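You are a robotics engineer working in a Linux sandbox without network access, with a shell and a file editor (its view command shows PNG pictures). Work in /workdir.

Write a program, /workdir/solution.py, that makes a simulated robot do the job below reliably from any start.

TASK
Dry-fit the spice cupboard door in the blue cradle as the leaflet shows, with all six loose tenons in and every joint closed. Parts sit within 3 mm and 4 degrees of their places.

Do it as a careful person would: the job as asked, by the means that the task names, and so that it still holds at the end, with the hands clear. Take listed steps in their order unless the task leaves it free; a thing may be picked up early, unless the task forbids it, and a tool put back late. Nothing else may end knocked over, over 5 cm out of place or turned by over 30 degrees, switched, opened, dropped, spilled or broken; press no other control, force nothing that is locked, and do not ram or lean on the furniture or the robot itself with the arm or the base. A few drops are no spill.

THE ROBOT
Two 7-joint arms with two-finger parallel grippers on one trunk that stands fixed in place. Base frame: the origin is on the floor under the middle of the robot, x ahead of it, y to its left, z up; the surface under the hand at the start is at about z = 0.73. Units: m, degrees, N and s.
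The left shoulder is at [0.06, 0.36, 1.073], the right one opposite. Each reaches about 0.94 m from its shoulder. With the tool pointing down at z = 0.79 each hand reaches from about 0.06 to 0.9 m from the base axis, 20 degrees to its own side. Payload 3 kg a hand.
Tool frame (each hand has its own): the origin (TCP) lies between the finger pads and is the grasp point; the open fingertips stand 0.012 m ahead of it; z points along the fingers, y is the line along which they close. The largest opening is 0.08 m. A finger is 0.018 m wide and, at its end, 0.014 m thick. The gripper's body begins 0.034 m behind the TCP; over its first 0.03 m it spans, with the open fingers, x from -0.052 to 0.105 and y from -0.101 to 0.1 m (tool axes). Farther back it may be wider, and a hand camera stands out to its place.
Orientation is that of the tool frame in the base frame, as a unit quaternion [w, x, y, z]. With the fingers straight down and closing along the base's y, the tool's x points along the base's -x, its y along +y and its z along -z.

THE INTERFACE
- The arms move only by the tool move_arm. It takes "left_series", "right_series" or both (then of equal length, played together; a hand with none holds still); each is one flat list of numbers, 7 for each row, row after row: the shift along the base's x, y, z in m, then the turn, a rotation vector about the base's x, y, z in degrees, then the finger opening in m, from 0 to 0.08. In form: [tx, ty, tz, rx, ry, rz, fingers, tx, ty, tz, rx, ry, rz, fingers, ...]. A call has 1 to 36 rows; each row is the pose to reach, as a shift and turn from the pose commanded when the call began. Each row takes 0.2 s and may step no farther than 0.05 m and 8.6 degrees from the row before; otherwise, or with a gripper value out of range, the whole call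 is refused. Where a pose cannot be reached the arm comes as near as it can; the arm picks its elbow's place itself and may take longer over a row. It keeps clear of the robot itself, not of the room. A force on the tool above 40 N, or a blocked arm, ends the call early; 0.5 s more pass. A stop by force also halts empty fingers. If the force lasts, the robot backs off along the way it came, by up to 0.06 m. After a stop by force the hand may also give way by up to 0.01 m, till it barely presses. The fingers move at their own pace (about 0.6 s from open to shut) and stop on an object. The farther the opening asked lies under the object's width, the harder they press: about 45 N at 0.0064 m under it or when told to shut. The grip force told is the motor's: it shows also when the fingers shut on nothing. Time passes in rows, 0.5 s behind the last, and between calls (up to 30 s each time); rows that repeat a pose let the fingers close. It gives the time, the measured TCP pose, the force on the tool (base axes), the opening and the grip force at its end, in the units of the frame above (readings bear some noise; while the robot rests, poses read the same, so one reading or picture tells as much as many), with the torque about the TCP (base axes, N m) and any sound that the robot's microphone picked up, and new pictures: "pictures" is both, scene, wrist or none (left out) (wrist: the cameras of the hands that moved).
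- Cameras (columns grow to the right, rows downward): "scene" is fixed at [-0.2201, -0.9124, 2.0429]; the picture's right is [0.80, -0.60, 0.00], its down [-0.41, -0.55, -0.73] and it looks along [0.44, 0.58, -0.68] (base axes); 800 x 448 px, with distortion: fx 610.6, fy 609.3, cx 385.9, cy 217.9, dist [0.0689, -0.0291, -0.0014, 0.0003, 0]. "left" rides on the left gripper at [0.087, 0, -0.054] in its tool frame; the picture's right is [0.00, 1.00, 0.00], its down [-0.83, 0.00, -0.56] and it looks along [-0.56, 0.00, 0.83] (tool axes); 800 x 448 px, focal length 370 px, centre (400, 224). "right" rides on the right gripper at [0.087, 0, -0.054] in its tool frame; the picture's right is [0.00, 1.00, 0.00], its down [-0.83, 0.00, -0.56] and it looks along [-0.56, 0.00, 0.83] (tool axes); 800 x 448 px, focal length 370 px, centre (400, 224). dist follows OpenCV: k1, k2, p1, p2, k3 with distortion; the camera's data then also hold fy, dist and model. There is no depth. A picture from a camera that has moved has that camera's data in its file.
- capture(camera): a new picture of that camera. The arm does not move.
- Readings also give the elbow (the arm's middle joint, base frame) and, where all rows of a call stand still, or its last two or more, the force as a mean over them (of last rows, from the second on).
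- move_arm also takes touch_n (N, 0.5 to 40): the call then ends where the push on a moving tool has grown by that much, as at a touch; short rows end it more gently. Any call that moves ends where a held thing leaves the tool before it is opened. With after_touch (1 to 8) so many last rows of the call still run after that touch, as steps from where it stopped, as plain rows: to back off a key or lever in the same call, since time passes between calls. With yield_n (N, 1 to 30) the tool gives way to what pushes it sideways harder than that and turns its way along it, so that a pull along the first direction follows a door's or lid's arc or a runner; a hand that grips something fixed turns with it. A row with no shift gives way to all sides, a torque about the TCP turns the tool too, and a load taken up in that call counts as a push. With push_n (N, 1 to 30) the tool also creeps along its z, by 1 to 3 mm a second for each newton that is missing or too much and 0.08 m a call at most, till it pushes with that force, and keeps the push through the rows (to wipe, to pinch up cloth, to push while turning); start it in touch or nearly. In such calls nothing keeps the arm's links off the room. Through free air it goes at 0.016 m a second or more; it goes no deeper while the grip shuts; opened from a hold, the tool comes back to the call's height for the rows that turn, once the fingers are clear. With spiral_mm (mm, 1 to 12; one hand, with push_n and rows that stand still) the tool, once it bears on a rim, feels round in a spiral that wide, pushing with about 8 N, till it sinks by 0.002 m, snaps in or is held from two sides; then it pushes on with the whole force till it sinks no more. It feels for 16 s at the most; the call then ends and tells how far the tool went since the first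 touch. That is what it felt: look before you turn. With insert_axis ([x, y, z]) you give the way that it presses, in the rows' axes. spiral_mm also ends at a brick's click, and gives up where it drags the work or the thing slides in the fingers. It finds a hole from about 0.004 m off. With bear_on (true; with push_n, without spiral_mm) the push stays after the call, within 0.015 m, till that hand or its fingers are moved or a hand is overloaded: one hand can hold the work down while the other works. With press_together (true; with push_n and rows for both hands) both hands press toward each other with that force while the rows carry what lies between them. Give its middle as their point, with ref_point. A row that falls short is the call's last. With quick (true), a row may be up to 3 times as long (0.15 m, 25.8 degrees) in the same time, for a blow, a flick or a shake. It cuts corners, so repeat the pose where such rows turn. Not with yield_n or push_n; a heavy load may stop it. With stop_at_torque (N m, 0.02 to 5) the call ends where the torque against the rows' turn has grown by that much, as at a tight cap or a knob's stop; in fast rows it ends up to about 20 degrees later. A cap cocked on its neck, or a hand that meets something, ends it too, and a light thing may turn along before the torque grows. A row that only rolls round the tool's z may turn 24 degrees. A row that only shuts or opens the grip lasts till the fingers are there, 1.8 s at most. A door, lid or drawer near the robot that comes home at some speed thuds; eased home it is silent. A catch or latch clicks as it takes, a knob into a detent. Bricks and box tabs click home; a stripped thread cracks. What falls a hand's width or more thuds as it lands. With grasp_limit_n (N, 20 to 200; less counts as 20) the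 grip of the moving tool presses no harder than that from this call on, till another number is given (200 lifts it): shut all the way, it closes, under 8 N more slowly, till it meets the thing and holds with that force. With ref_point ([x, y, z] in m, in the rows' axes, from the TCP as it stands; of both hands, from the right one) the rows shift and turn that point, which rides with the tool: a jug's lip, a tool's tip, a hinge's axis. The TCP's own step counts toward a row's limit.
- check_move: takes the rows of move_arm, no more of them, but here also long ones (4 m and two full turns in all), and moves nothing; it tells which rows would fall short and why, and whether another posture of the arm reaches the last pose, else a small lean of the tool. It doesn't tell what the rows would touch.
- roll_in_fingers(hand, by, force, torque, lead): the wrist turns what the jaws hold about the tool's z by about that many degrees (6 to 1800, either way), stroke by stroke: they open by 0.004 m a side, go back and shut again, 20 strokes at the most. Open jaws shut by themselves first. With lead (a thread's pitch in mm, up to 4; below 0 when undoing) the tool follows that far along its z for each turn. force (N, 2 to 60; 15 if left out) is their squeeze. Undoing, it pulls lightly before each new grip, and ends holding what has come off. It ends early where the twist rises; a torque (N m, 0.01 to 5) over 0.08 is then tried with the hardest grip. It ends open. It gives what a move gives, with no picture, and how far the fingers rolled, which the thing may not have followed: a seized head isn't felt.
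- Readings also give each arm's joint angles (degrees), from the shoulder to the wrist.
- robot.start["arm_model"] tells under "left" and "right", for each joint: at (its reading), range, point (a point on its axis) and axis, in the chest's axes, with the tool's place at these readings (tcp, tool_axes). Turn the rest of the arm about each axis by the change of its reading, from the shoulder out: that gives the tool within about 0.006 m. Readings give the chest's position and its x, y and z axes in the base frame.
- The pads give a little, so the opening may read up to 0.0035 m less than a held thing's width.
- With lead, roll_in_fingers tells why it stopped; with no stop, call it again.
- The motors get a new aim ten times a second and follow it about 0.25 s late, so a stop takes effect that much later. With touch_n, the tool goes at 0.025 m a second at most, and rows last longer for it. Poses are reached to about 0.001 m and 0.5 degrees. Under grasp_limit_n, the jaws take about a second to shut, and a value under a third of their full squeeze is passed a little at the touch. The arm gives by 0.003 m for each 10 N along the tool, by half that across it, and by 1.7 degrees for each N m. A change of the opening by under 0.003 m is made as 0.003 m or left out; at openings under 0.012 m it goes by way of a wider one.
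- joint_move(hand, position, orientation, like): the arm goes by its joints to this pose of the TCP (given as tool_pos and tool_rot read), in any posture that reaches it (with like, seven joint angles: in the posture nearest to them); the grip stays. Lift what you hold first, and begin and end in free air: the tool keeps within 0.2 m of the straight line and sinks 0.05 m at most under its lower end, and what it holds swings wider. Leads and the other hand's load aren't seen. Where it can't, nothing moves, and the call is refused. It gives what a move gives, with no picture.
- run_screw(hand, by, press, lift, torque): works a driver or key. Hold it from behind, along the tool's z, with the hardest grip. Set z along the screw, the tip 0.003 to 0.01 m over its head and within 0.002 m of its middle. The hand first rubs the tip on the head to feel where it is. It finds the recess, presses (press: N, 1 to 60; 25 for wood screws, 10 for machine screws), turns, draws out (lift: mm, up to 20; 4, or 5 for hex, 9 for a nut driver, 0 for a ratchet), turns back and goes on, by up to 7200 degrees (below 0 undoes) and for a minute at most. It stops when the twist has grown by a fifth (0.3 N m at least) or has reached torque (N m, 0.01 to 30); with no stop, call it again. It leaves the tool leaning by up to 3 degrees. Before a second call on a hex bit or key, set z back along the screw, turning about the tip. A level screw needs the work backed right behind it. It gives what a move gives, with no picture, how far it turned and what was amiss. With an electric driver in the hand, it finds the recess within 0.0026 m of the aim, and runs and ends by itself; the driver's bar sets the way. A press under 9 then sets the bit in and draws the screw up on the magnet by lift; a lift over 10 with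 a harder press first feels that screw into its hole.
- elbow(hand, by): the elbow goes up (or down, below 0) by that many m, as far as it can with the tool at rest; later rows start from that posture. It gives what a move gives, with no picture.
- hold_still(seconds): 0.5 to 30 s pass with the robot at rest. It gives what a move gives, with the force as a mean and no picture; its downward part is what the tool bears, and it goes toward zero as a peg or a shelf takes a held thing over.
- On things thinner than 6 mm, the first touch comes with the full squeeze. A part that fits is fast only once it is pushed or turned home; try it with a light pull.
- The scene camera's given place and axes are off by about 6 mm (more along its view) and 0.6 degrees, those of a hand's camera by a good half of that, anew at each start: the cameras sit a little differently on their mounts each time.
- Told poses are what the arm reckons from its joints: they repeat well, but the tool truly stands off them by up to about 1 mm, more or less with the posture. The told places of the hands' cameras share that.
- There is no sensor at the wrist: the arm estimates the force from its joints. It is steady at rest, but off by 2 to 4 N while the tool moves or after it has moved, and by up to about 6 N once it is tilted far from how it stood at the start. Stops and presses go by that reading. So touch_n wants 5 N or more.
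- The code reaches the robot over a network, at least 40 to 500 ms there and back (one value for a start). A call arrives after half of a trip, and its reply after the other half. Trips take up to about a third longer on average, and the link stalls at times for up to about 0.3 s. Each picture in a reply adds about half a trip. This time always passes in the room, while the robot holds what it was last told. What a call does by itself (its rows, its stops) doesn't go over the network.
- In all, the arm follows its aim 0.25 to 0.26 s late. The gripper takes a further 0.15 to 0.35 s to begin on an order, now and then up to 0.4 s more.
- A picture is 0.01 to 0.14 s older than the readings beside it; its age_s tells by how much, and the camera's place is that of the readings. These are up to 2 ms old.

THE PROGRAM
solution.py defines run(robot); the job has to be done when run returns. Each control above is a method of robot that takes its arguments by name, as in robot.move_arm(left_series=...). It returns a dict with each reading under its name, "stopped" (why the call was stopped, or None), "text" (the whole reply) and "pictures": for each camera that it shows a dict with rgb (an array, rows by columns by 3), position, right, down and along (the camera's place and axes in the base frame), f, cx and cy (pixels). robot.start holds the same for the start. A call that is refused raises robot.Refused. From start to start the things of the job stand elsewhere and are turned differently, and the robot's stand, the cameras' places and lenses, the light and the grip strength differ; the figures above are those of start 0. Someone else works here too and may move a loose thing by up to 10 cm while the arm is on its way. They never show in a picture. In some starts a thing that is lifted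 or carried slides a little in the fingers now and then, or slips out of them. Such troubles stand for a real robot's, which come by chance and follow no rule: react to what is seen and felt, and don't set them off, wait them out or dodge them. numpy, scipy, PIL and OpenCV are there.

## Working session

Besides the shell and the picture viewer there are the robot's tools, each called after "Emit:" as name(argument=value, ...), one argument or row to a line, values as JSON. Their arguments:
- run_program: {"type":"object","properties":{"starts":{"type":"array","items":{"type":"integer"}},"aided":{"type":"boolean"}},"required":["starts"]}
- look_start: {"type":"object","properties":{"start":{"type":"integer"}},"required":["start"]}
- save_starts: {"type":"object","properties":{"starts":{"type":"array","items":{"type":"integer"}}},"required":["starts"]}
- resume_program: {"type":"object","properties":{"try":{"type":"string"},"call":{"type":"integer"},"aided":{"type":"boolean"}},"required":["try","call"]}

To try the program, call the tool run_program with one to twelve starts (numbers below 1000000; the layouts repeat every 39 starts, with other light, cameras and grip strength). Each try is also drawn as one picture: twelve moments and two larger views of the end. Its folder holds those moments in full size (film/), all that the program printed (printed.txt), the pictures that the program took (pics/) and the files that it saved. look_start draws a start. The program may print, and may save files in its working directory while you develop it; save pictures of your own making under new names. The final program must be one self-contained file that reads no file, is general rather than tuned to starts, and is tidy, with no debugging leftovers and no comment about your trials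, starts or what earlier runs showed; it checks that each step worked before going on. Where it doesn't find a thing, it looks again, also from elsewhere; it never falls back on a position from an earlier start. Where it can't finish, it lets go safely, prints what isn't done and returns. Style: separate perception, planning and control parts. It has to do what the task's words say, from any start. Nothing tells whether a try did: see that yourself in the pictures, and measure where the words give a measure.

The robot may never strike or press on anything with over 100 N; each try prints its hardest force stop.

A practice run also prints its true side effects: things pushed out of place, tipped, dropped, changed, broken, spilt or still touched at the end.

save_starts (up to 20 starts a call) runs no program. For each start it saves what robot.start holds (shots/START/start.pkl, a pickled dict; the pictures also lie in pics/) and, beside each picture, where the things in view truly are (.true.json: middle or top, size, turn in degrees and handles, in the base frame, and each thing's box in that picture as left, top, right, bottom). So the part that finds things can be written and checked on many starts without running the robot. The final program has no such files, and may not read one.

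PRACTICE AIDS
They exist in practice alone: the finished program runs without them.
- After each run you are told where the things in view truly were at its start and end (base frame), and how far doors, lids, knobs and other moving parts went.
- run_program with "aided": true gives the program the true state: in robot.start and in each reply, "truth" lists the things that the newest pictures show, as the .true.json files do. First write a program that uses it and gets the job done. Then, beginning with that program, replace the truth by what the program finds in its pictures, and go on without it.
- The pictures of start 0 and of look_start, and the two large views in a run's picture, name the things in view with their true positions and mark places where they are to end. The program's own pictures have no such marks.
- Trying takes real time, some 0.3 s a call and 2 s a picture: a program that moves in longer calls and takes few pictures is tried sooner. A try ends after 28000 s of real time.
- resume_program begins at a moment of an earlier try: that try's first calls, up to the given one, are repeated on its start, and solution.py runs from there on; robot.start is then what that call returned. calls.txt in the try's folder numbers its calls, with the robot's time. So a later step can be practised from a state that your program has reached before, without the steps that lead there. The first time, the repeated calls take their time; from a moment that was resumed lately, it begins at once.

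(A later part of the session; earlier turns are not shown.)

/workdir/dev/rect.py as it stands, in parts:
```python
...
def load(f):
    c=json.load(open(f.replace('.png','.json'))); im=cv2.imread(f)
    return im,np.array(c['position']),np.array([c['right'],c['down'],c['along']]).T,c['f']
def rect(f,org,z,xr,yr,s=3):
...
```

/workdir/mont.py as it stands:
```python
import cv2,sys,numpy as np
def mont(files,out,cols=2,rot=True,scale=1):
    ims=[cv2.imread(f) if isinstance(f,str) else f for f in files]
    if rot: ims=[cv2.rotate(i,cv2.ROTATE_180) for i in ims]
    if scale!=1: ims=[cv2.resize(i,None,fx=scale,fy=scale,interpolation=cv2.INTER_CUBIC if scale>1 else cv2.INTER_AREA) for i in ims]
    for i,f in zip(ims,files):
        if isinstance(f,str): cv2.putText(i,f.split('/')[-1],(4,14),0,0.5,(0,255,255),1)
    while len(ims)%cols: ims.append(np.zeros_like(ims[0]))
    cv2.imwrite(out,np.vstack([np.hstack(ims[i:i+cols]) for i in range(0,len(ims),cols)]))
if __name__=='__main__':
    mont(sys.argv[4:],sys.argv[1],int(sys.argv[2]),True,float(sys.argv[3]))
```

View /workdir/v/a.png

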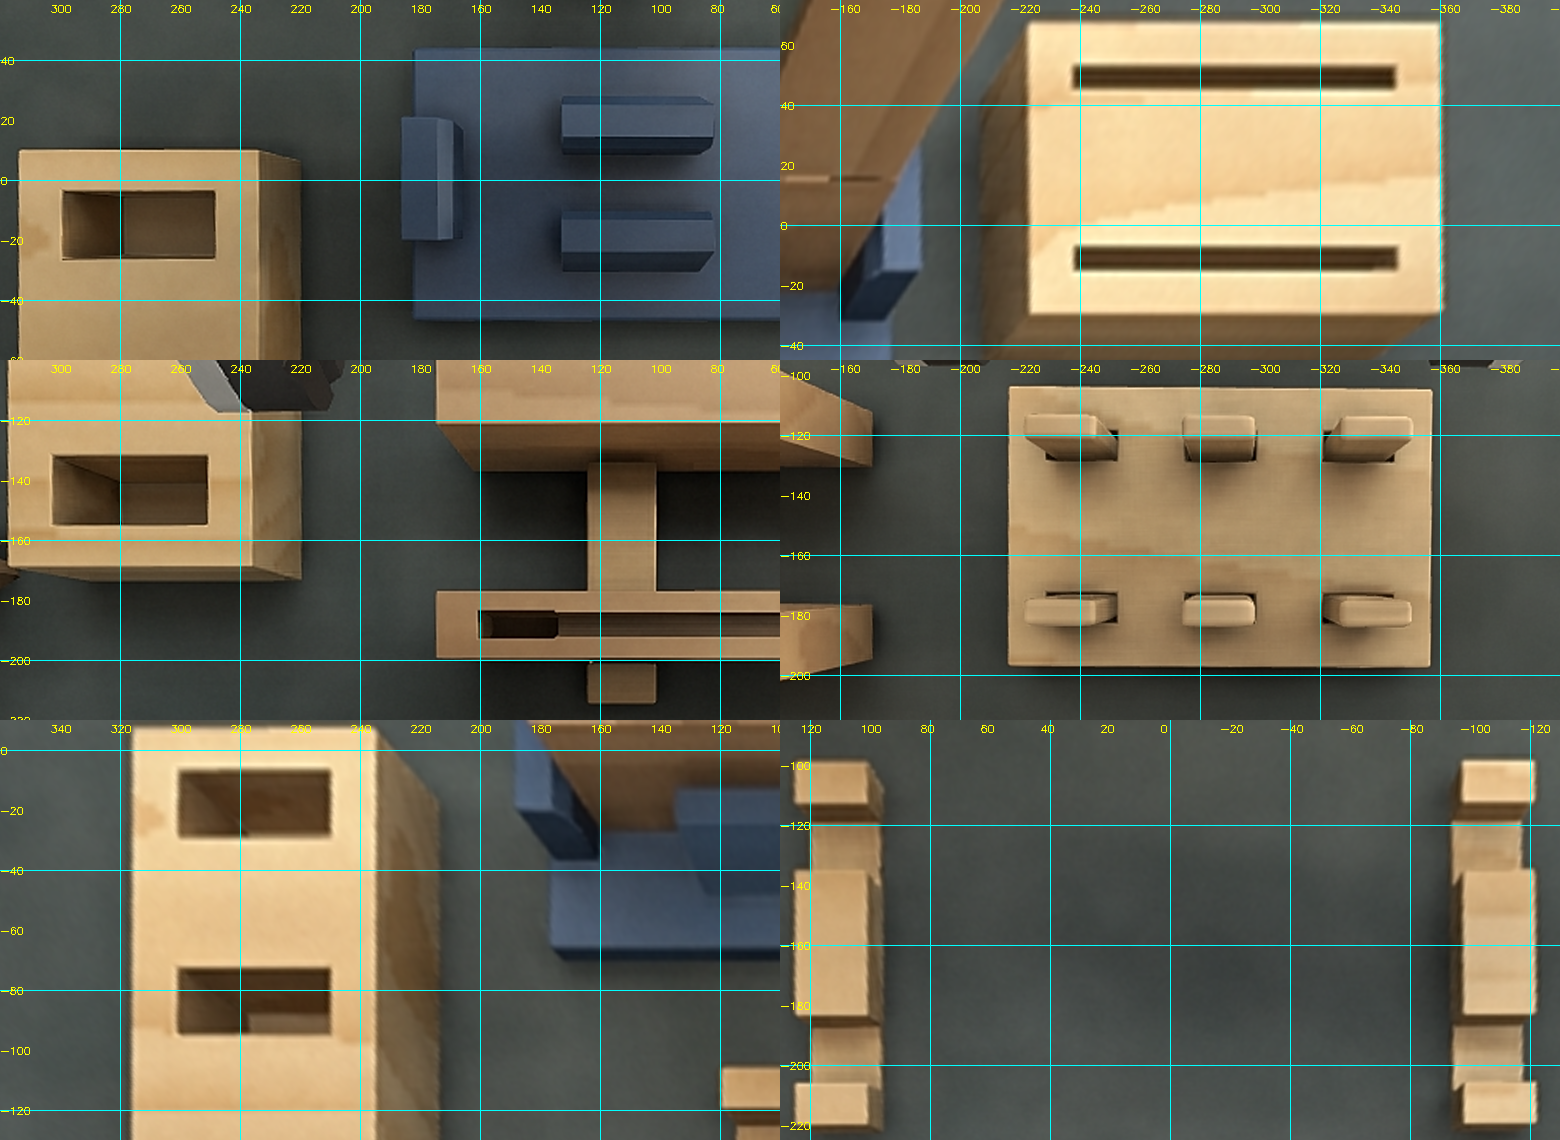

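```bash
mkdir -p /workdir/src; cd /workdir/src; cat > a_geometry.py <<'EOF'
"""Dry-fit the spice cupboard door in the blue cradle, in the order of the leaflet.

The file has four parts: geometry (shapes of the kit), perception (fitting those
shapes to the hand cameras' pictures), planning (grasps, reach, clearance) and
control (arm moves and the job itself).

Poses of things are kept in the kit frame: origin on the board under the middle
of the cradle, x away from the robot, y along the cradle to the left, z up.
Lengths are in m, angles in degrees unless a name says otherwise.
"""
import itertools

import cv2
import numpy as np
from scipy.spatial import cKDTree
from scipy.spatial.transform import Rotation

# =============================================================================
# Geometry
# =============================================================================

MM = 0.001
DEG = np.pi / 180
X, Y, Z = np.eye(3)


def rotation(rotvec):
    return Rotation.from_rotvec(np.array(rotvec, float)).as_matrix()


def rotvec_of(matrix):
    return Rotation.from_matrix(matrix).as_rotvec()


def turn(axis, degrees):
    return rotation(axis * degrees * DEG)


def unit(v):
    return v / np.maximum(np.linalg.norm(v, axis=-1, keepdims=True), 1e-12)


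class Pose:
    """A rigid transform; `a @ b` chains two of them and `a(points)` maps points."""

    def __init__(self, t=(0, 0, 0), R=None):
        self.t = np.array(t, float)
        self.R = np.eye(3) if R is None else np.array(R, float)

    def __matmul__(self, other):
        return Pose(self.R @ other.t + self.t, self.R @ other.R)

    def __call__(self, points):
        return np.asarray(points) @ self.R.T + self.t

    @property
    def inv(self):
        return Pose(-self.R.T @ self.t, self.R.T)

    @property
    def yaw(self):
        return np.arctan2(self.R[1, 0], self.R[0, 0]) / DEG

    @property
    def lean(self):
        """Angle between this pose's z axis and the vertical."""
        return np.arccos(np.clip(self.R[2, 2], -1, 1)) / DEG

    def shifted(self, by):
        return Pose(self.t + by, self.R)

    def nudged(self, step):
        """Moved by a shift and a turn (radians), both in its own axes."""
        return self @ Pose(step[:3], rotation(step[3:]))

    def step_to(self, other):
        rel = self.inv @ other
        return np.r_[rel.t, rotvec_of(rel.R)]


def upright(x, y, z, yaw=0.0):
    return Pose((x, y, z), turn(Z, yaw))


class Shape:
    """Straight edges (to match pictures) and solid boxes (for hiding and clearance).

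    An edge holds its two ends, the normals of the two faces that meet there and
    its rounding radius. The builders take millimetres.
    """

    def __init__(self):
        self.edges = np.zeros((0, 4, 3))
        self.radii = np.zeros(0)
        self.boxes = np.zeros((0, 2, 3))

    def edge(self, a, b, n1, n2, radius=0.0):
        row = [np.array(a) * MM, np.array(b) * MM, n1, n2]
        self.edges = np.concatenate([self.edges, [row]])
        self.radii = np.append(self.radii, radius * MM)

    def solid(self, xs, ys, zs):
        box = np.sort(np.array([xs, ys, zs], float), axis=1).T * MM
        self.boxes = np.concatenate([self.boxes, [box]])
        return self

    def prism(self, outline, axis, span, radius=0.0):
        """Edges of an outline, given in the two axes that follow `axis`, drawn out along it."""
        w, u, v = np.roll(np.eye(3), -axis, axis=0)
        corners = np.array([a * u + b * v for a, b in outline])
        following = np.roll(corners, -1, axis=0)
        sense = np.sign(np.cross(corners, following).sum(axis=0) @ w)
        normals = unit(np.cross(following - corners, w)) * sense
        low, high = sorted(span)
        for i, (a, b) in enumerate(zip(corners, following)):
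            self.edge(a + low * w, b + low * w, normals[i], -w, radius)
            self.edge(a + high * w, b + high * w, normals[i], w, radius)
            if np.cross(normals[i - 1], normals[i]) @ w * sense > 0:
                self.edge(a + low * w, a + high * w, normals[i - 1], normals[i], radius)
        return self

    def block(self, xs, ys, zs, radius=0.0):
        (x0, x1), (y0, y1), span = [(min(s) + radius, max(s) - radius) for s in (xs, ys, zs)]
        self.prism([(x0, y0), (x1, y0), (x1, y1), (x0, y1)], 2, span, radius)
        return self.solid(*[(min(s) + radius / 2, max(s) - radius / 2) for s in (xs, ys, zs)])

    def line(self, a, b, z):
        """An edge drawn on a level face: the top face if z is above zero, else the bottom."""
        up = Z * np.sign(z)
        self.edge((*a, z), (*b, z), up, up)

    def mouth(self, x, y, size_x, size_y, z):
        """The rim of a rectangular pocket."""
        corners = [(x + i * size_x / 2, y + j * size_y / 2) for i, j in ((-1, -1), (1, -1), (1, 1), (-1, 1))]
        for a, b in zip(corners, corners[1:] + corners[:1]):
            self.line(a, b, z)
        return self

EOF
cat > c_fit.py <<'EOF'

# =============================================================================
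# Perception
# =============================================================================

class Body:
    """A shape at a pose: in the kit frame, or in the tool frame of `holder`."""

    def __init__(self, kind, pose):
        self.kind = kind
        self.pose = pose
        self.holder = None

    @property
    def shape(self):
        return SHAPES[self.kind]

    @property
    def size(self):
        return SIZES[self.kind]


def finger_shape(gap):
    """Generous solids around both fingers, in the tool frame."""
    shape, half = Shape(), gap / MM / 2
    for side in (-1, 1):
        shape.solid((-10.5, 10.5), (side * (half + 0.8), side * (half + 17)), (-10, 14))
        shape.solid((-13, 13), (side * (half + 5), side * (half + 32)), (-40, -4))
    return shape


class Calibration:
    """What is known of one arm: its camera's true mount and where it sees the kit."""

    def __init__(self, told_mount):
        self.told_mount = told_mount
        self.mount = told_mount
        self.kit = None
        self.covariance = None

    def start_from(self, kit):
        self.mount, self.kit = self.told_mount, kit
        self.covariance = np.diag(np.r_[spread(4, 0.5), spread((8, 8, 3), (0.2, 0.2, 1.5))] ** 2)


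def spread(shift_mm, turn_deg):
    """Standard deviations of the six freedoms of a pose."""
    return np.r_[np.ones(3) * shift_mm * MM, np.ones(3) * turn_deg * DEG]


ARM_ERROR = spread(0.7, 0.12)


class View:
    """A hand camera's picture, with the estimate of where the tool truly was."""

    def __init__(self, picture, hand, gap, calibration):
        self.hand = hand
        self.calibration = calibration
        self.fingers = finger_shape(gap)
        self.image = cv2.GaussianBlur(np.asarray(picture["rgb"], np.float32), (0, 0), 0.7)
        self.height, self.width = self.image.shape[:2]
        self.focal = picture["f"]
        self.centre = np.array([picture["cx"], picture["cy"]]) - 0.5
        self.told = camera_pose(picture) @ calibration.told_mount.inv
        self.arm_error = Pose()
        self.gradient = None

    @property
    def tool(self):
        return self.calibration.kit.inv @ self.told @ self.arm_error

    @property
    def camera(self):
        return self.tool @ self.calibration.mount

    @property
    def frame(self):
        """Maps kit poses to the arm's own readings, as they hold near this view."""
        return self.told @ self.tool.inv

    def to_camera(self, body):
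        return (self.calibration.mount if body.holder else self.camera).inv @ body.pose

    def pixels(self, points):
        return points[..., :2] / np.maximum(points[..., 2:], 1e-3) * self.focal + self.centre

    def colours(self, pixels):
        """Colours at an array of pixel positions of shape (rows, columns, 2)."""
        return cv2.remap(self.image, pixels.astype(np.float32), None, cv2.INTER_LINEAR)

    def sees(self, points):
        """Which kit points lie inside the picture and not behind the fingers."""
        local = self.camera.inv(points)
        px = self.pixels(local)
        inside = (local[:, 2] > 0.02) & (px > 4).all(1) & (px < (self.width - 5, self.height - 5)).all(1)
        return inside & ~hidden(local, self.calibration.mount.inv, self.fingers.boxes)

    def contrast(self, pixels, normals):
        """Edge strength, 0 to 1, across the given directions; blurred for coarse searches."""
        if self.gradient is None:
            soft = np.log(cv2.GaussianBlur(self.image, (0, 0), 1.0) + 20)
            self.gradient = np.stack(np.gradient(soft, axis=(1, 0)), axis=-1)
        u = np.clip(np.rint(pixels[..., 0]).astype(int), 0, self.width - 1)
        v = np.clip(np.rint(pixels[..., 1]).astype(int), 0, self.height - 1)
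        slope = self.gradient[v, u]
        across = np.linalg.norm((slope * normals[..., None, :]).sum(-1), axis=-1)
        total = np.sqrt((slope ** 2).sum((-1, -2)))
        return (across / (total + 1e-6)) ** 4 * across / (across + 0.08)


def camera_pose(picture):
    axes = np.array([picture["right"], picture["down"], picture["along"]]).T
    return Pose(picture["position"], Rotation.from_matrix(axes).as_matrix())


def hidden(points, pose, boxes, slack=0.25 * MM):
    """Which points (camera frame) lie behind or inside boxes that stand at `pose`."""
    origin = pose.inv.t
    rays = points @ pose.R
    rays = np.where(np.abs(rays) < 1e-9, 1e-9, rays)[:, None]
    a, b = (boxes[:, 0] + slack - origin) / rays, (boxes[:, 1] - slack - origin) / rays
    enter, leave = np.minimum(a, b).max(-1), np.maximum(a, b).min(-1)
    return ((enter < leave) & (enter < 1) & (leave > 0)).any(-1)


def edge_points(view, body, pitch):
    """Points along the edges of a body that face the camera: body points, directions, edge numbers."""
    pose = view.to_camera(body)
    edges, radii = body.shape.edges, body.shape.radii
    eye = pose.inv.t
    along = unit(edges[:, 1] - edges[:, 0])
    sight = eye - edges[:, 0]
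    front = (edges[:, 2:] * sight[:, None]).sum(-1) > 0
    shown = np.where(radii > 0, front[:, 0] != front[:, 1], front.any(1))
    outward = unit(np.cross(along, sight))
    outward *= np.sign((outward * edges[:, 2:].sum(1)).sum(-1))[:, None] * radii[:, None]
    a, b = pose(edges[:, 0] + outward), pose(edges[:, 1] + outward)

    wide, high = (view.centre - 6) / view.focal
    walls = np.array([[1, 0, wide], [-1, 0, wide], [0, 1, high], [0, -1, high]])
    da, db = a @ walls.T, b @ walls.T
    cut = da / np.where(np.abs(da - db) < 1e-12, 1e-12, da - db)
    first, last = np.where(da < 0, cut, 0).max(1), np.where(db < 0, cut, 1).min(1)
    shown &= ~((da < 0) & (db < 0)).any(1) & (first < last)
    a, b = a + (b - a) * first[:, None], a + (b - a) * last[:, None]
    length = np.linalg.norm(view.pixels(a) - view.pixels(b), axis=1)
    counts = np.where(shown & (length > 6), np.ceil((length - 5) / pitch), 0).astype(int)

    number = np.repeat(np.arange(len(edges)), counts)
    rank = np.arange(counts.sum()) - np.repeat(np.cumsum(counts) - counts, counts)
    a, b, length = a[number], b[number], length[number]
    s = ((2.5 + (length - 5) * (rank + 0.5) / counts[number]) / length)[:, None]
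    s = s * a[:, 2:] / (s * a[:, 2:] + (1 - s) * b[:, 2:])
    return pose.inv(a + (b - a) * s), along[number], number


def image_normals(points, directions):
    """Unit normals, in the picture, of lines through camera-frame points."""
    return unit(np.cross(points, directions)[..., :2])


class Samples:
    """The edge points of some bodies that a view should show, with the image edges near them."""

    def __init__(self, view, bodies, others=(), pitch=4.0):
        self.view, self.bodies = view, list(bodies)
        found = [edge_points(view, body, pitch) for body in self.bodies]
        self.local, self.along, self.edge = (np.concatenate(column) for column in zip(*found))
        self.owner = np.concatenate([np.full(len(f[0]), i) for i, f in enumerate(found)])
        points = self.points()
        clear = ~hidden(points, view.calibration.mount.inv, view.fingers.boxes)
        for body in dict.fromkeys([*self.bodies, *others]):
            clear &= ~hidden(points, view.to_camera(body), body.shape.boxes)
        self.keep(clear)
        self.keep(~self.crowded(pitch))

    def keep(self, chosen):
        self.local, self.along = self.local[chosen], self.along[chosen]
        self.edge, self.owner = self.edge[chosen], self.owner[chosen]
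        points, directions = self.points(), self.along.copy()
        for i, body in enumerate(self.bodies):
            directions[self.owner == i] = self.along[self.owner == i] @ self.view.to_camera(body).R.T
        self.pixels, self.normals = self.view.pixels(points), image_normals(points, directions)

    def points(self):
        points = np.zeros_like(self.local)
        for i, body in enumerate(self.bodies):
            points[self.owner == i] = self.view.to_camera(body)(self.local[self.owner == i])
        return points

    def crowded(self, pitch):
        """Points with another, parallel edge so near that the two blur into one."""
        i, j = cKDTree(self.pixels).query_pairs(pitch + 1, output_type="ndarray").T
        apart = np.abs(((self.pixels[i] - self.pixels[j]) * self.normals[i]).sum(1))
        parallel = np.abs((self.normals[i] * self.normals[j]).sum(1)) > 0.9
        close = parallel & (apart > 0.5) & (apart < 2.8)
        return np.isin(np.arange(len(self.local)), np.r_[i[close], j[close]])

    def search(self, reach):
        """Find the image edges within `reach` pixels of each point, across its edge."""
        offsets = np.arange(-reach - 2, reach + 2.1, 0.5)
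        line = self.pixels[:, None] + offsets[:, None] * self.normals[:, None]
        tangent = (self.normals[:, ::-1] * (1, -1))[:, None]
        profile = sum(self.view.colours(line + k * tangent) for k in (-1.5, -0.5, 0.5, 1.5)) / 4
        slope = np.linalg.norm(profile[:, 3:] - profile[:, :-3], axis=-1)
        offsets = (offsets[3:] + offsets[:-3]) / 2
        level = (profile[:, 3:] + profile[:, :-3]).mean(-1) / 2
        before, here, after = slope[:, :-2], slope[:, 1:-1], slope[:, 2:]
        strongest = cv2.dilate(slope, np.ones((1, 15), np.uint8))[:, 1:-1]
        peak = (here >= before) & (here > after) & (here > 0.35 * strongest) & (here > 5)
        relative = here / (level[:, 1:-1] + 25)
        self.strength = np.where(peak, relative ** 2 / (relative ** 2 + 0.1 ** 2), 0)
        bend = np.minimum(before - 2 * here + after, -1e-6)
        self.found = offsets[1:-1] + 0.25 * np.clip((before - after) / bend, -1, 1)

    def match(self, blur):
        """Each point's distance to its image edge, in pixels, and the trust in that match."""
        moved = ((self.view.pixels(self.points()) - self.pixels) * self.normals).sum(1)
        misses = self.found - moved[:, None]
        weights = self.strength * np.exp(-0.5 * (misses / blur) ** 2)
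        total = weights.sum(1)
        return (weights * misses).sum(1) / (total + 1e-9), total / (total + 0.08)

    def jacobian(self, points, frame):
        """Pixel motion across the edges per nudge of a frame (given in camera axes) that carries them."""
        pull = np.c_[self.normals, -(self.normals * points[:, :2]).sum(1) / points[:, 2]]
        pull *= self.view.focal / points[:, 2:]
        return np.c_[pull @ frame.R, np.cross(points - frame.t, pull) @ frame.R]

    def weights(self):
        """Points of one edge err together, so a long edge counts for less than its points."""
        _, group, size = np.unique(self.owner * 1000 + self.edge, return_inverse=True, return_counts=True)
        return 1 / (0.5 ** 2 + 0.12 ** 2 * size[group])


class Evidence:
    """How well a picture bears out a body's pose."""

    def __init__(self, points=0, share=0.0, error=None):
        self.points, self.share, self.error = points, share, error

    def confirms(self, points=12, share=0.6):
        return self.points >= points and self.share >= share


def fit_view(view, bodies, loose, arm_error=ARM_ERROR, calibrate=False, blur=2.5):
    """Adjust the view and the `loose` bodies (body: spread) till their edges match the picture.

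    With `calibrate`, the camera's mount and the kit's place are adjusted as well.
    Returns the Evidence for each body.
    """
    cal = view.calibration
    unknown = [(view, "arm_error")] + [(body, "pose") for body in loose]
    variance = np.concatenate([arm_error, *loose.values()]) ** 2
    information = np.diag(1 / variance)
    if calibrate:
        unknown += [(cal, "mount"), (cal, "kit")]
        information = np.pad(information, (0, 12))
        information[-12:, -12:] = np.linalg.inv(cal.covariance)
    priors = [getattr(*slot) for slot in unknown]

    for schedule in (np.geomspace(blur, 1.2, 7), np.geomspace(1.2, 0.6, 5)):
        samples = Samples(view, bodies)
        if len(samples.local) < 4:
            return {body: Evidence() for body in bodies}
        samples.search(np.ceil(2.5 * schedule[0]))
        standing = np.array([not body.holder for body in bodies])[samples.owner, None]
        for width in schedule:
            points = samples.points()
            columns = [-samples.jacobian(points, cal.mount.inv) * standing]
            columns += [samples.jacobian(points, view.to_camera(body)) * (samples.owner == bodies.index(body))[:, None]
                        for body in loose]
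            if calibrate:
                columns += [-samples.jacobian(points, Pose()), samples.jacobian(points, view.camera.inv) * standing]
            J = np.hstack(columns)
            misses, trust = samples.match(width)
            weighted = J.T * trust * samples.weights()
            drift = np.concatenate([prior.step_to(getattr(*slot)) for prior, slot in zip(priors, unknown)])
            covariance = np.linalg.inv(weighted @ J + information)
            step = covariance @ (weighted @ misses - information @ drift)
            for slot, part in zip(unknown, step.reshape(-1, 6)):
                setattr(*slot, getattr(*slot).nudged(part))
    if calibrate:
        cal.covariance = covariance[-12:, -12:]

    misses, trust = samples.match(0.8)
    agree = (trust > 0.5) & (np.abs(misses) < 1.0)
    errors = dict(zip(loose, np.sqrt(np.diag(covariance)).reshape(-1, 6)[1:]))
    return {body: Evidence(int((samples.owner == i).sum()),
                           float(agree[samples.owner == i].sum() / max((samples.owner == i).sum(), 1)),
                           errors.get(body))
            for i, body in enumerate(bodies)}
EOF
cd /workdir; cat > dev/geofit.py <<'EOF'
import sys,pickle,numpy as np,cv2
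exec(open('/workdir/src/a_geometry.py').read()); exec(open('/workdir/src/c_fit.py').read())
G=dict(rx0=-170,rx1=10,ry0=235,ry1=315,rz=32,rpx=23,rpy=51,rp0=-15,rp1=-80,rp2=-145,rpc=275,
 px0=-30,px1=70,py0=-360,py1=-220,pz=28,psx=8,psy=106,
 tx0=-200,tx1=-105,ty0=-362,ty1=-222,tz=20,tpx=10,tpy=24,
 sx0=-218,sx1=-96,sy0=98,sy1=121,sz=20,sn=11,
 cz=12,cr=2,by0=82,by1=132,bi=10.7,bt0=14,bt1=23,bo=29,bz=36,bc=31,
 ei=166,et=170,eo=182,ex=20,ec=31,
 mw=8.8,ml=23,gw=7.2,gd=8,tr=2.0,pr=2.0,ms=141)
def build(g):
    class A: pass
    g_=A(); g_.__dict__.update(g); g=g_
    k=Shape()
    k.block((g.rx0,g.rx1),(g.ry0,g.ry1),(0,g.rz))
    for x in (g.rp0,g.rp1,g.rp2): k.mouth(x,g.rpc,g.rpx,g.rpy,g.rz)
    k.block((g.px0,g.px1),(g.py0,g.py1),(0,g.pz))
    for x in (-10,50): k.mouth(x,-290,g.psx,g.psy,g.pz)
    k.block((g.tx0,g.tx1),(g.ty0,g.ty1),(0,g.tz))
    for x in (-180,-125):
        for y in (-245,-292,-339): k.mouth(x,y,g.tpx,g.tpy,g.tz)
    for s in (-1,1):
        for xs in ((g.sx0,-190-g.sn),(-190+g.sn,-120-g.sn),(-120+g.sn,g.sx1)): k.block(xs,(s*g.sy0,s*g.sy1),(0,g.sz))
    k.block((-50,50),(-185,185),(0,g.cz),g.cr)
    for s in (-1,1):
        for t in (-1,1):
            k.prism([(g.cz,t*g.bi),(g.bc,t*g.bi),(g.bz,t*g.bt0),(g.bz,t*g.bt1),(g.cz,t*g.bo)],1,(s*g.by0,s*g.by1)).solid((t*g.bi,t*g.bt1),(s*g.by0,s*g.by1),(g.cz,g.bc))
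        k.prism([(s*g.ei,g.cz),(s*g.ei,g.ec),(s*g.et,g.bz),(s*g.eo,g.bz),(s*g.eo,g.cz)],0,(-g.ex,g.ex)).solid((-g.ex,g.ex),(s*g.ei,s*g.eo),(g.cz,g.ec))
    for a,b in (((-250,-460),(-250,460)),((130,-460),(130,460)),((-250,460),(130,460)),((-250,-460),(130,-460))): k.line(a,b,1e-3)
    st=Shape().block((-165,165),(-10,10),(-22.5,22.5))
    for s in (-1,1):
        for c in (-g.ms,0,g.ms): st.line((c-g.ml/2,s*g.mw/2),(c+g.ml/2,s*g.mw/2),22.5)
        st.line((s*(g.ms+g.ml/2),-g.mw/2),(s*(g.ms+g.ml/2),g.mw/2),22.5)
        for t in (-1,1): st.line((t*g.ml/2,s*g.gw/2),(t*(g.ms-g.ml/2),s*g.gw/2),22.5)
    def rail(sides):
        r=Shape(); o=[]
        for s in (1,-1):
            o+=[(s*24,-s*10)]+([(s*24,-s*g.gw/2),(s*(24-g.gd),-s*g.gw/2),(s*(24-g.gd),s*g.gw/2),(s*24,s*g.gw/2)] if s in sides else [])+[(s*24,s*10)]
        r.prism(o,2,(-62.5,62.5)).mouth(0,0,g.ml,g.mw,62.5)
        r.solid((-24+(g.gd if -1 in sides else 0),24-g.gd),(-10,10),(-62.5,62.5))
        for s in (-1,1): r.solid((-24,24),(s*g.gw/2,s*10),(-62.5,62.5))
        return r
    return {'kit':k,'stile':st,'end':rail((1,)),'twin':rail((1,-1)),'tenon':Shape().block((-11,11),(-4,4),(-20,20),g.tr),'panel':Shape().block((-52,52),(-3,3),(-69,69),g.pr)}
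SHAPES=build(G)
KIND={'grooved stile':'stile','end rail':'end','twin groove rail':'twin','loose tenon':'tenon','painted door panel':'panel'}
def told_mount(start,h):
    am=start['arm_model'][h]; ch=Pose(start['chest position'],Rotation.from_matrix(np.array(start['chest axes']).T).as_matrix())
    q=start[h+'_tool_rot']; tool=Pose(start[h+'_tool_pos'],Rotation.from_quat([*q[1:],q[0]]).as_matrix())
    return tool.inv@camera_pose(start['pictures'][h])
def draw(view,bodies,scale=1):
    s=Samples(view,bodies); s.search(3); m,t=s.match(0.8)
    im=cv2.resize(np.clip(view.image[...,::-1],0,255).astype('u1'),None,fx=scale,fy=scale,interpolation=cv2.INTER_CUBIC)
    for p,mm,tt in zip(s.pixels,m,t):
        cv2.circle(im,tuple(int(round(((v+0.5)*scale-0.5)*16)) for v in p),12*scale//1 if scale==1 else 18,(0,255,0) if tt>0.5 and abs(mm)<1 else (0,0,255),-1,cv2.LINE_AA,4)
    return im
if __name__=='__main__':
    data=[]
    for s,runs,org in ((0,['004_start0'],(0.685,0.06,0.739)),(19,['006_start19','007_start19','009_start19'],(0.635,0.01,0.739))):
        start=pickle.load(open(f'/workdir/shots/{s}/start.pkl','rb'))
        cal={h:Calibration(told_mount(start,h)) for h in ('left','right')}
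        for c in cal.values(): c.start_from(Pose(org)); c.covariance[6:,6:]=np.diag(spread(1,0.1)**2); print(c.told_mount.t,rotvec_of(c.told_mount.R)/DEG)
        for r in runs:
            for o in pickle.load(open(f'/workdir/runs/{r}/explore.pkl','rb')):
                for h,p in o['pictures'].items():
                    gap=o.get(h+'_finger_gap',0.04)
                    v=View(p,h,gap,cal[h])
                    if v.camera.R[2,2]>-0.7 and s==0: continue
                    B=[Body('kit',Pose())]
                    for t in o['truth']:
                        if t['name'] in KIND:
                            R=turn(Z,t['yaw'])@turn(X,180 if t['tilt']>170 else (-2 if t['tilt']==2 and 'panel' in t['name'] else 0)*-1)
                            B.append(Body(KIND[t['name']],Pose(np.array(t['centre'])-org,R)))
                    data.append((v,B))
    print(len(data))
    for it in range(4):
        for c in {v.calibration for v,B in data}: c.covariance=np.diag(np.r_[spread(3 if it==0 else 1,0.4),spread(1,0.1)]**2)
        for v,B in data:
            v.arm_error=Pose()
            e=fit_view(v,B,{b:spread(0.5,0.5) for b in B[1:]},calibrate=True,blur=5 if it==0 else 2.5)
        # geometry step with the views' and bodies' errors marginalised
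        keys=list(G); H=np.eye(len(keys))/(3.0**2); bvec=np.zeros(len(keys)); rr=[]
        base=build(G); pert=[build({**G,k:G[k]+0.1}) for k in keys]
        for v,B in data:
            fit_view(v,B,{b:spread(0.5,0.5) for b in B[1:]})
            s=Samples(v,B); s.search(6); m,t=s.match((2.5,1.5,1,0.8)[it]); pts=s.points(); Jg=np.zeros((len(m),len(keys)))
            for i,b in enumerate(B):
                sel=s.owner==i
                if not sel.any(): continue
                pose=v.to_camera(b); eye=pose.inv.t; E=base[b.kind].edges[s.edge[sel]]
                L=E[:,1]-E[:,0]; u=(((s.local[sel]-E[:,0])*L).sum(1)/(L*L).sum(1))[:,None]
                off=s.local[sel]-(E[:,0]+u*L); r0=base[b.kind].radii[s.edge[sel]][:,None]
                for j,P in enumerate(pert):
                    E2=P[b.kind].edges[s.edge[sel]]; r1=P[b.kind].radii[s.edge[sel]][:,None]
                    q=E2[:,0]+u*(E2[:,1]-E2[:,0])+off*np.where(r0>0,r1/np.maximum(r0,1e-9),0)
                    Jg[sel,j]=((v.pixels(pose(q))-v.pixels(pts[sel]))*s.normals[sel]).sum(1)/0.1
            Jv=np.hstack([-s.jacobian(pts,v.calibration.mount.inv)]+[s.jacobian(pts,v.to_camera(b))*(s.owner==i+1)[:,None] for i,b in enumerate(B[1:])])
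            w=t*s.weights(); A=(Jv.T*w)@Jv+np.diag(1/np.concatenate([ARM_ERROR]+[spread(0.5,0.5)]*(len(B)-1))**2); C=(Jg.T*w)@Jv
            H+=(Jg.T*w)@Jg-C@np.linalg.solve(A,C.T); bvec+=(Jg.T*w)@m; rr.append(np.sqrt((t*m*m).sum()/t.sum()))
        d=np.linalg.solve(H,bvec); sd=np.sqrt(np.diag(np.linalg.inv(H)))
        for k,x in zip(keys,d): G[k]+=x
        SHAPES.update(build(G)); print(it,'rms',np.mean(rr),'maxstep',np.abs(d).max())
    print(' '.join('%s=%.2f(%.2f)'%(k,G[k],x) for k,x in zip(keys,sd)))
    for c in dict.fromkeys(v.calibration for v,B in data):
        print('mount',np.round(c.told_mount.step_to(c.mount)/spread(1,1),2),'kit',np.round(c.kit.t,4),np.round(rotvec_of(c.kit.R)/DEG,2))
        print('  arm err sd',np.round(np.std([Pose().step_to(v.arm_error)/spread(1,1) for v,B in data if v.calibration is c],axis=0),2))
    from mont import mont
    mont([draw(*data[i]) for i in (0,2,10,14,24,len(data)-2)],'/workdir/v/a.png')
EOF
cp mont.py dev/; cd dev; time python3 geofit.py
```

```text
[ 0.08690083 -0.0003262  -0.0532    ] [-26.89343238 -26.83326752  87.13119326]
[ 0.0863  0.     -0.0536] [-26.85556063 -26.79360624  87.03723417]
[ 0.08660785 -0.00062689 -0.05312689] [-26.90084977 -26.76411904  87.14629788]
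[ 0.0862  0.0004 -0.0535] [-26.89880066 -26.84118113  87.13727674]
63
0 rms 1.1746800302105158 maxstep 2.4810420081489366
1 rms 0.6915209957907167 maxstep 1.4218370947615229
2 rms 0.5158424608394577 maxstep 1.0913741478701366
3 rms 0.4477710192116935 maxstep 0.7851292185131881
rx0=-170.25(0.03) rx1=10.13(0.04) ry0=230.94(0.03) ry1=310.72(0.04) rz=32.03(0.03) rpx=22.77(0.03) rpy=50.78(0.04) rp0=-14.91(0.04) rp1=-80.10(0.03) rp2=-145.29(0.03) rpc=270.77(0.03) px0=-27.69(0.03) px1=68.30(0.05) py0=-358.32(0.04) py1=-222.46(0.03) pz=28.25(0.03) psx=8.04(0.07) psy=107.78(0.14) tx0=-200.09(0.02) tx1=-105.14(0.02) ty0=-364.11(0.02) ty1=-220.37(0.03) tz=19.61(0.03) tpx=10.44(0.02) tpy=24.59(0.04) sx0=-215.22(0.03) sx1=-95.57(0.02) sy0=98.37(0.02) sy1=122.04(0.02) sz=18.21(0.02) sn=11.11(0.01) cz=12.65(0.02) cr=2.22(0.04) by0=80.33(0.02) by1=130.20(0.02) bi=10.71(0.03) bt0=13.43(0.02) bt1=24.02(0.01) bo=31.62(0.02) bz=36.28(0.02) bc=31.13(0.06) ei=166.45(0.02) et=170.28(0.03) eo=182.40(0.02) ex=19.85(0.01) ec=31.40(0.04) mw=8.60(0.02) ml=23.29(0.05) gw=7.09(0.01) gd=7.98(0.03) tr=2.06(0.04) pr=0.30(0.08) ms=141.13(0.05)
mount [-3.5  -0.66  5.63 -0.03  0.16 -0.11] kit [0.6859 0.0597 0.7373] [0.13 0.04 0.15]
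  arm err sd [0.71 0.57 0.37 0.09 0.12 0.07]
mount [-3.8   0.11 -5.94  0.41 -0.43 -0.17] kit [0.6863 0.0603 0.7396] [ 0.07 -0.1  -0.11]
  arm err sd [0.51 0.29 0.36 0.09 0.14 0.04]
mount [-0.86  1.52  4.33 -0.22 -0.03 -0.01] kit [0.6347 0.0101 0.739 ] [0.12 0.12 0.08]
  arm err sd [0.65 0.67 0.46 0.1  0.08 0.1 ]
mount [-0.72  3.72 -0.46 -0.01  0.01  0.3 ] kit [0.6351 0.0095 0.7394] [ 0.05  0.12 -0.01]
  arm err sd [0.66 0.38 0.46 0.19 0.17 0.11]
real	0m57.510s
user	1m51.504s
sys	0m0.433s
```

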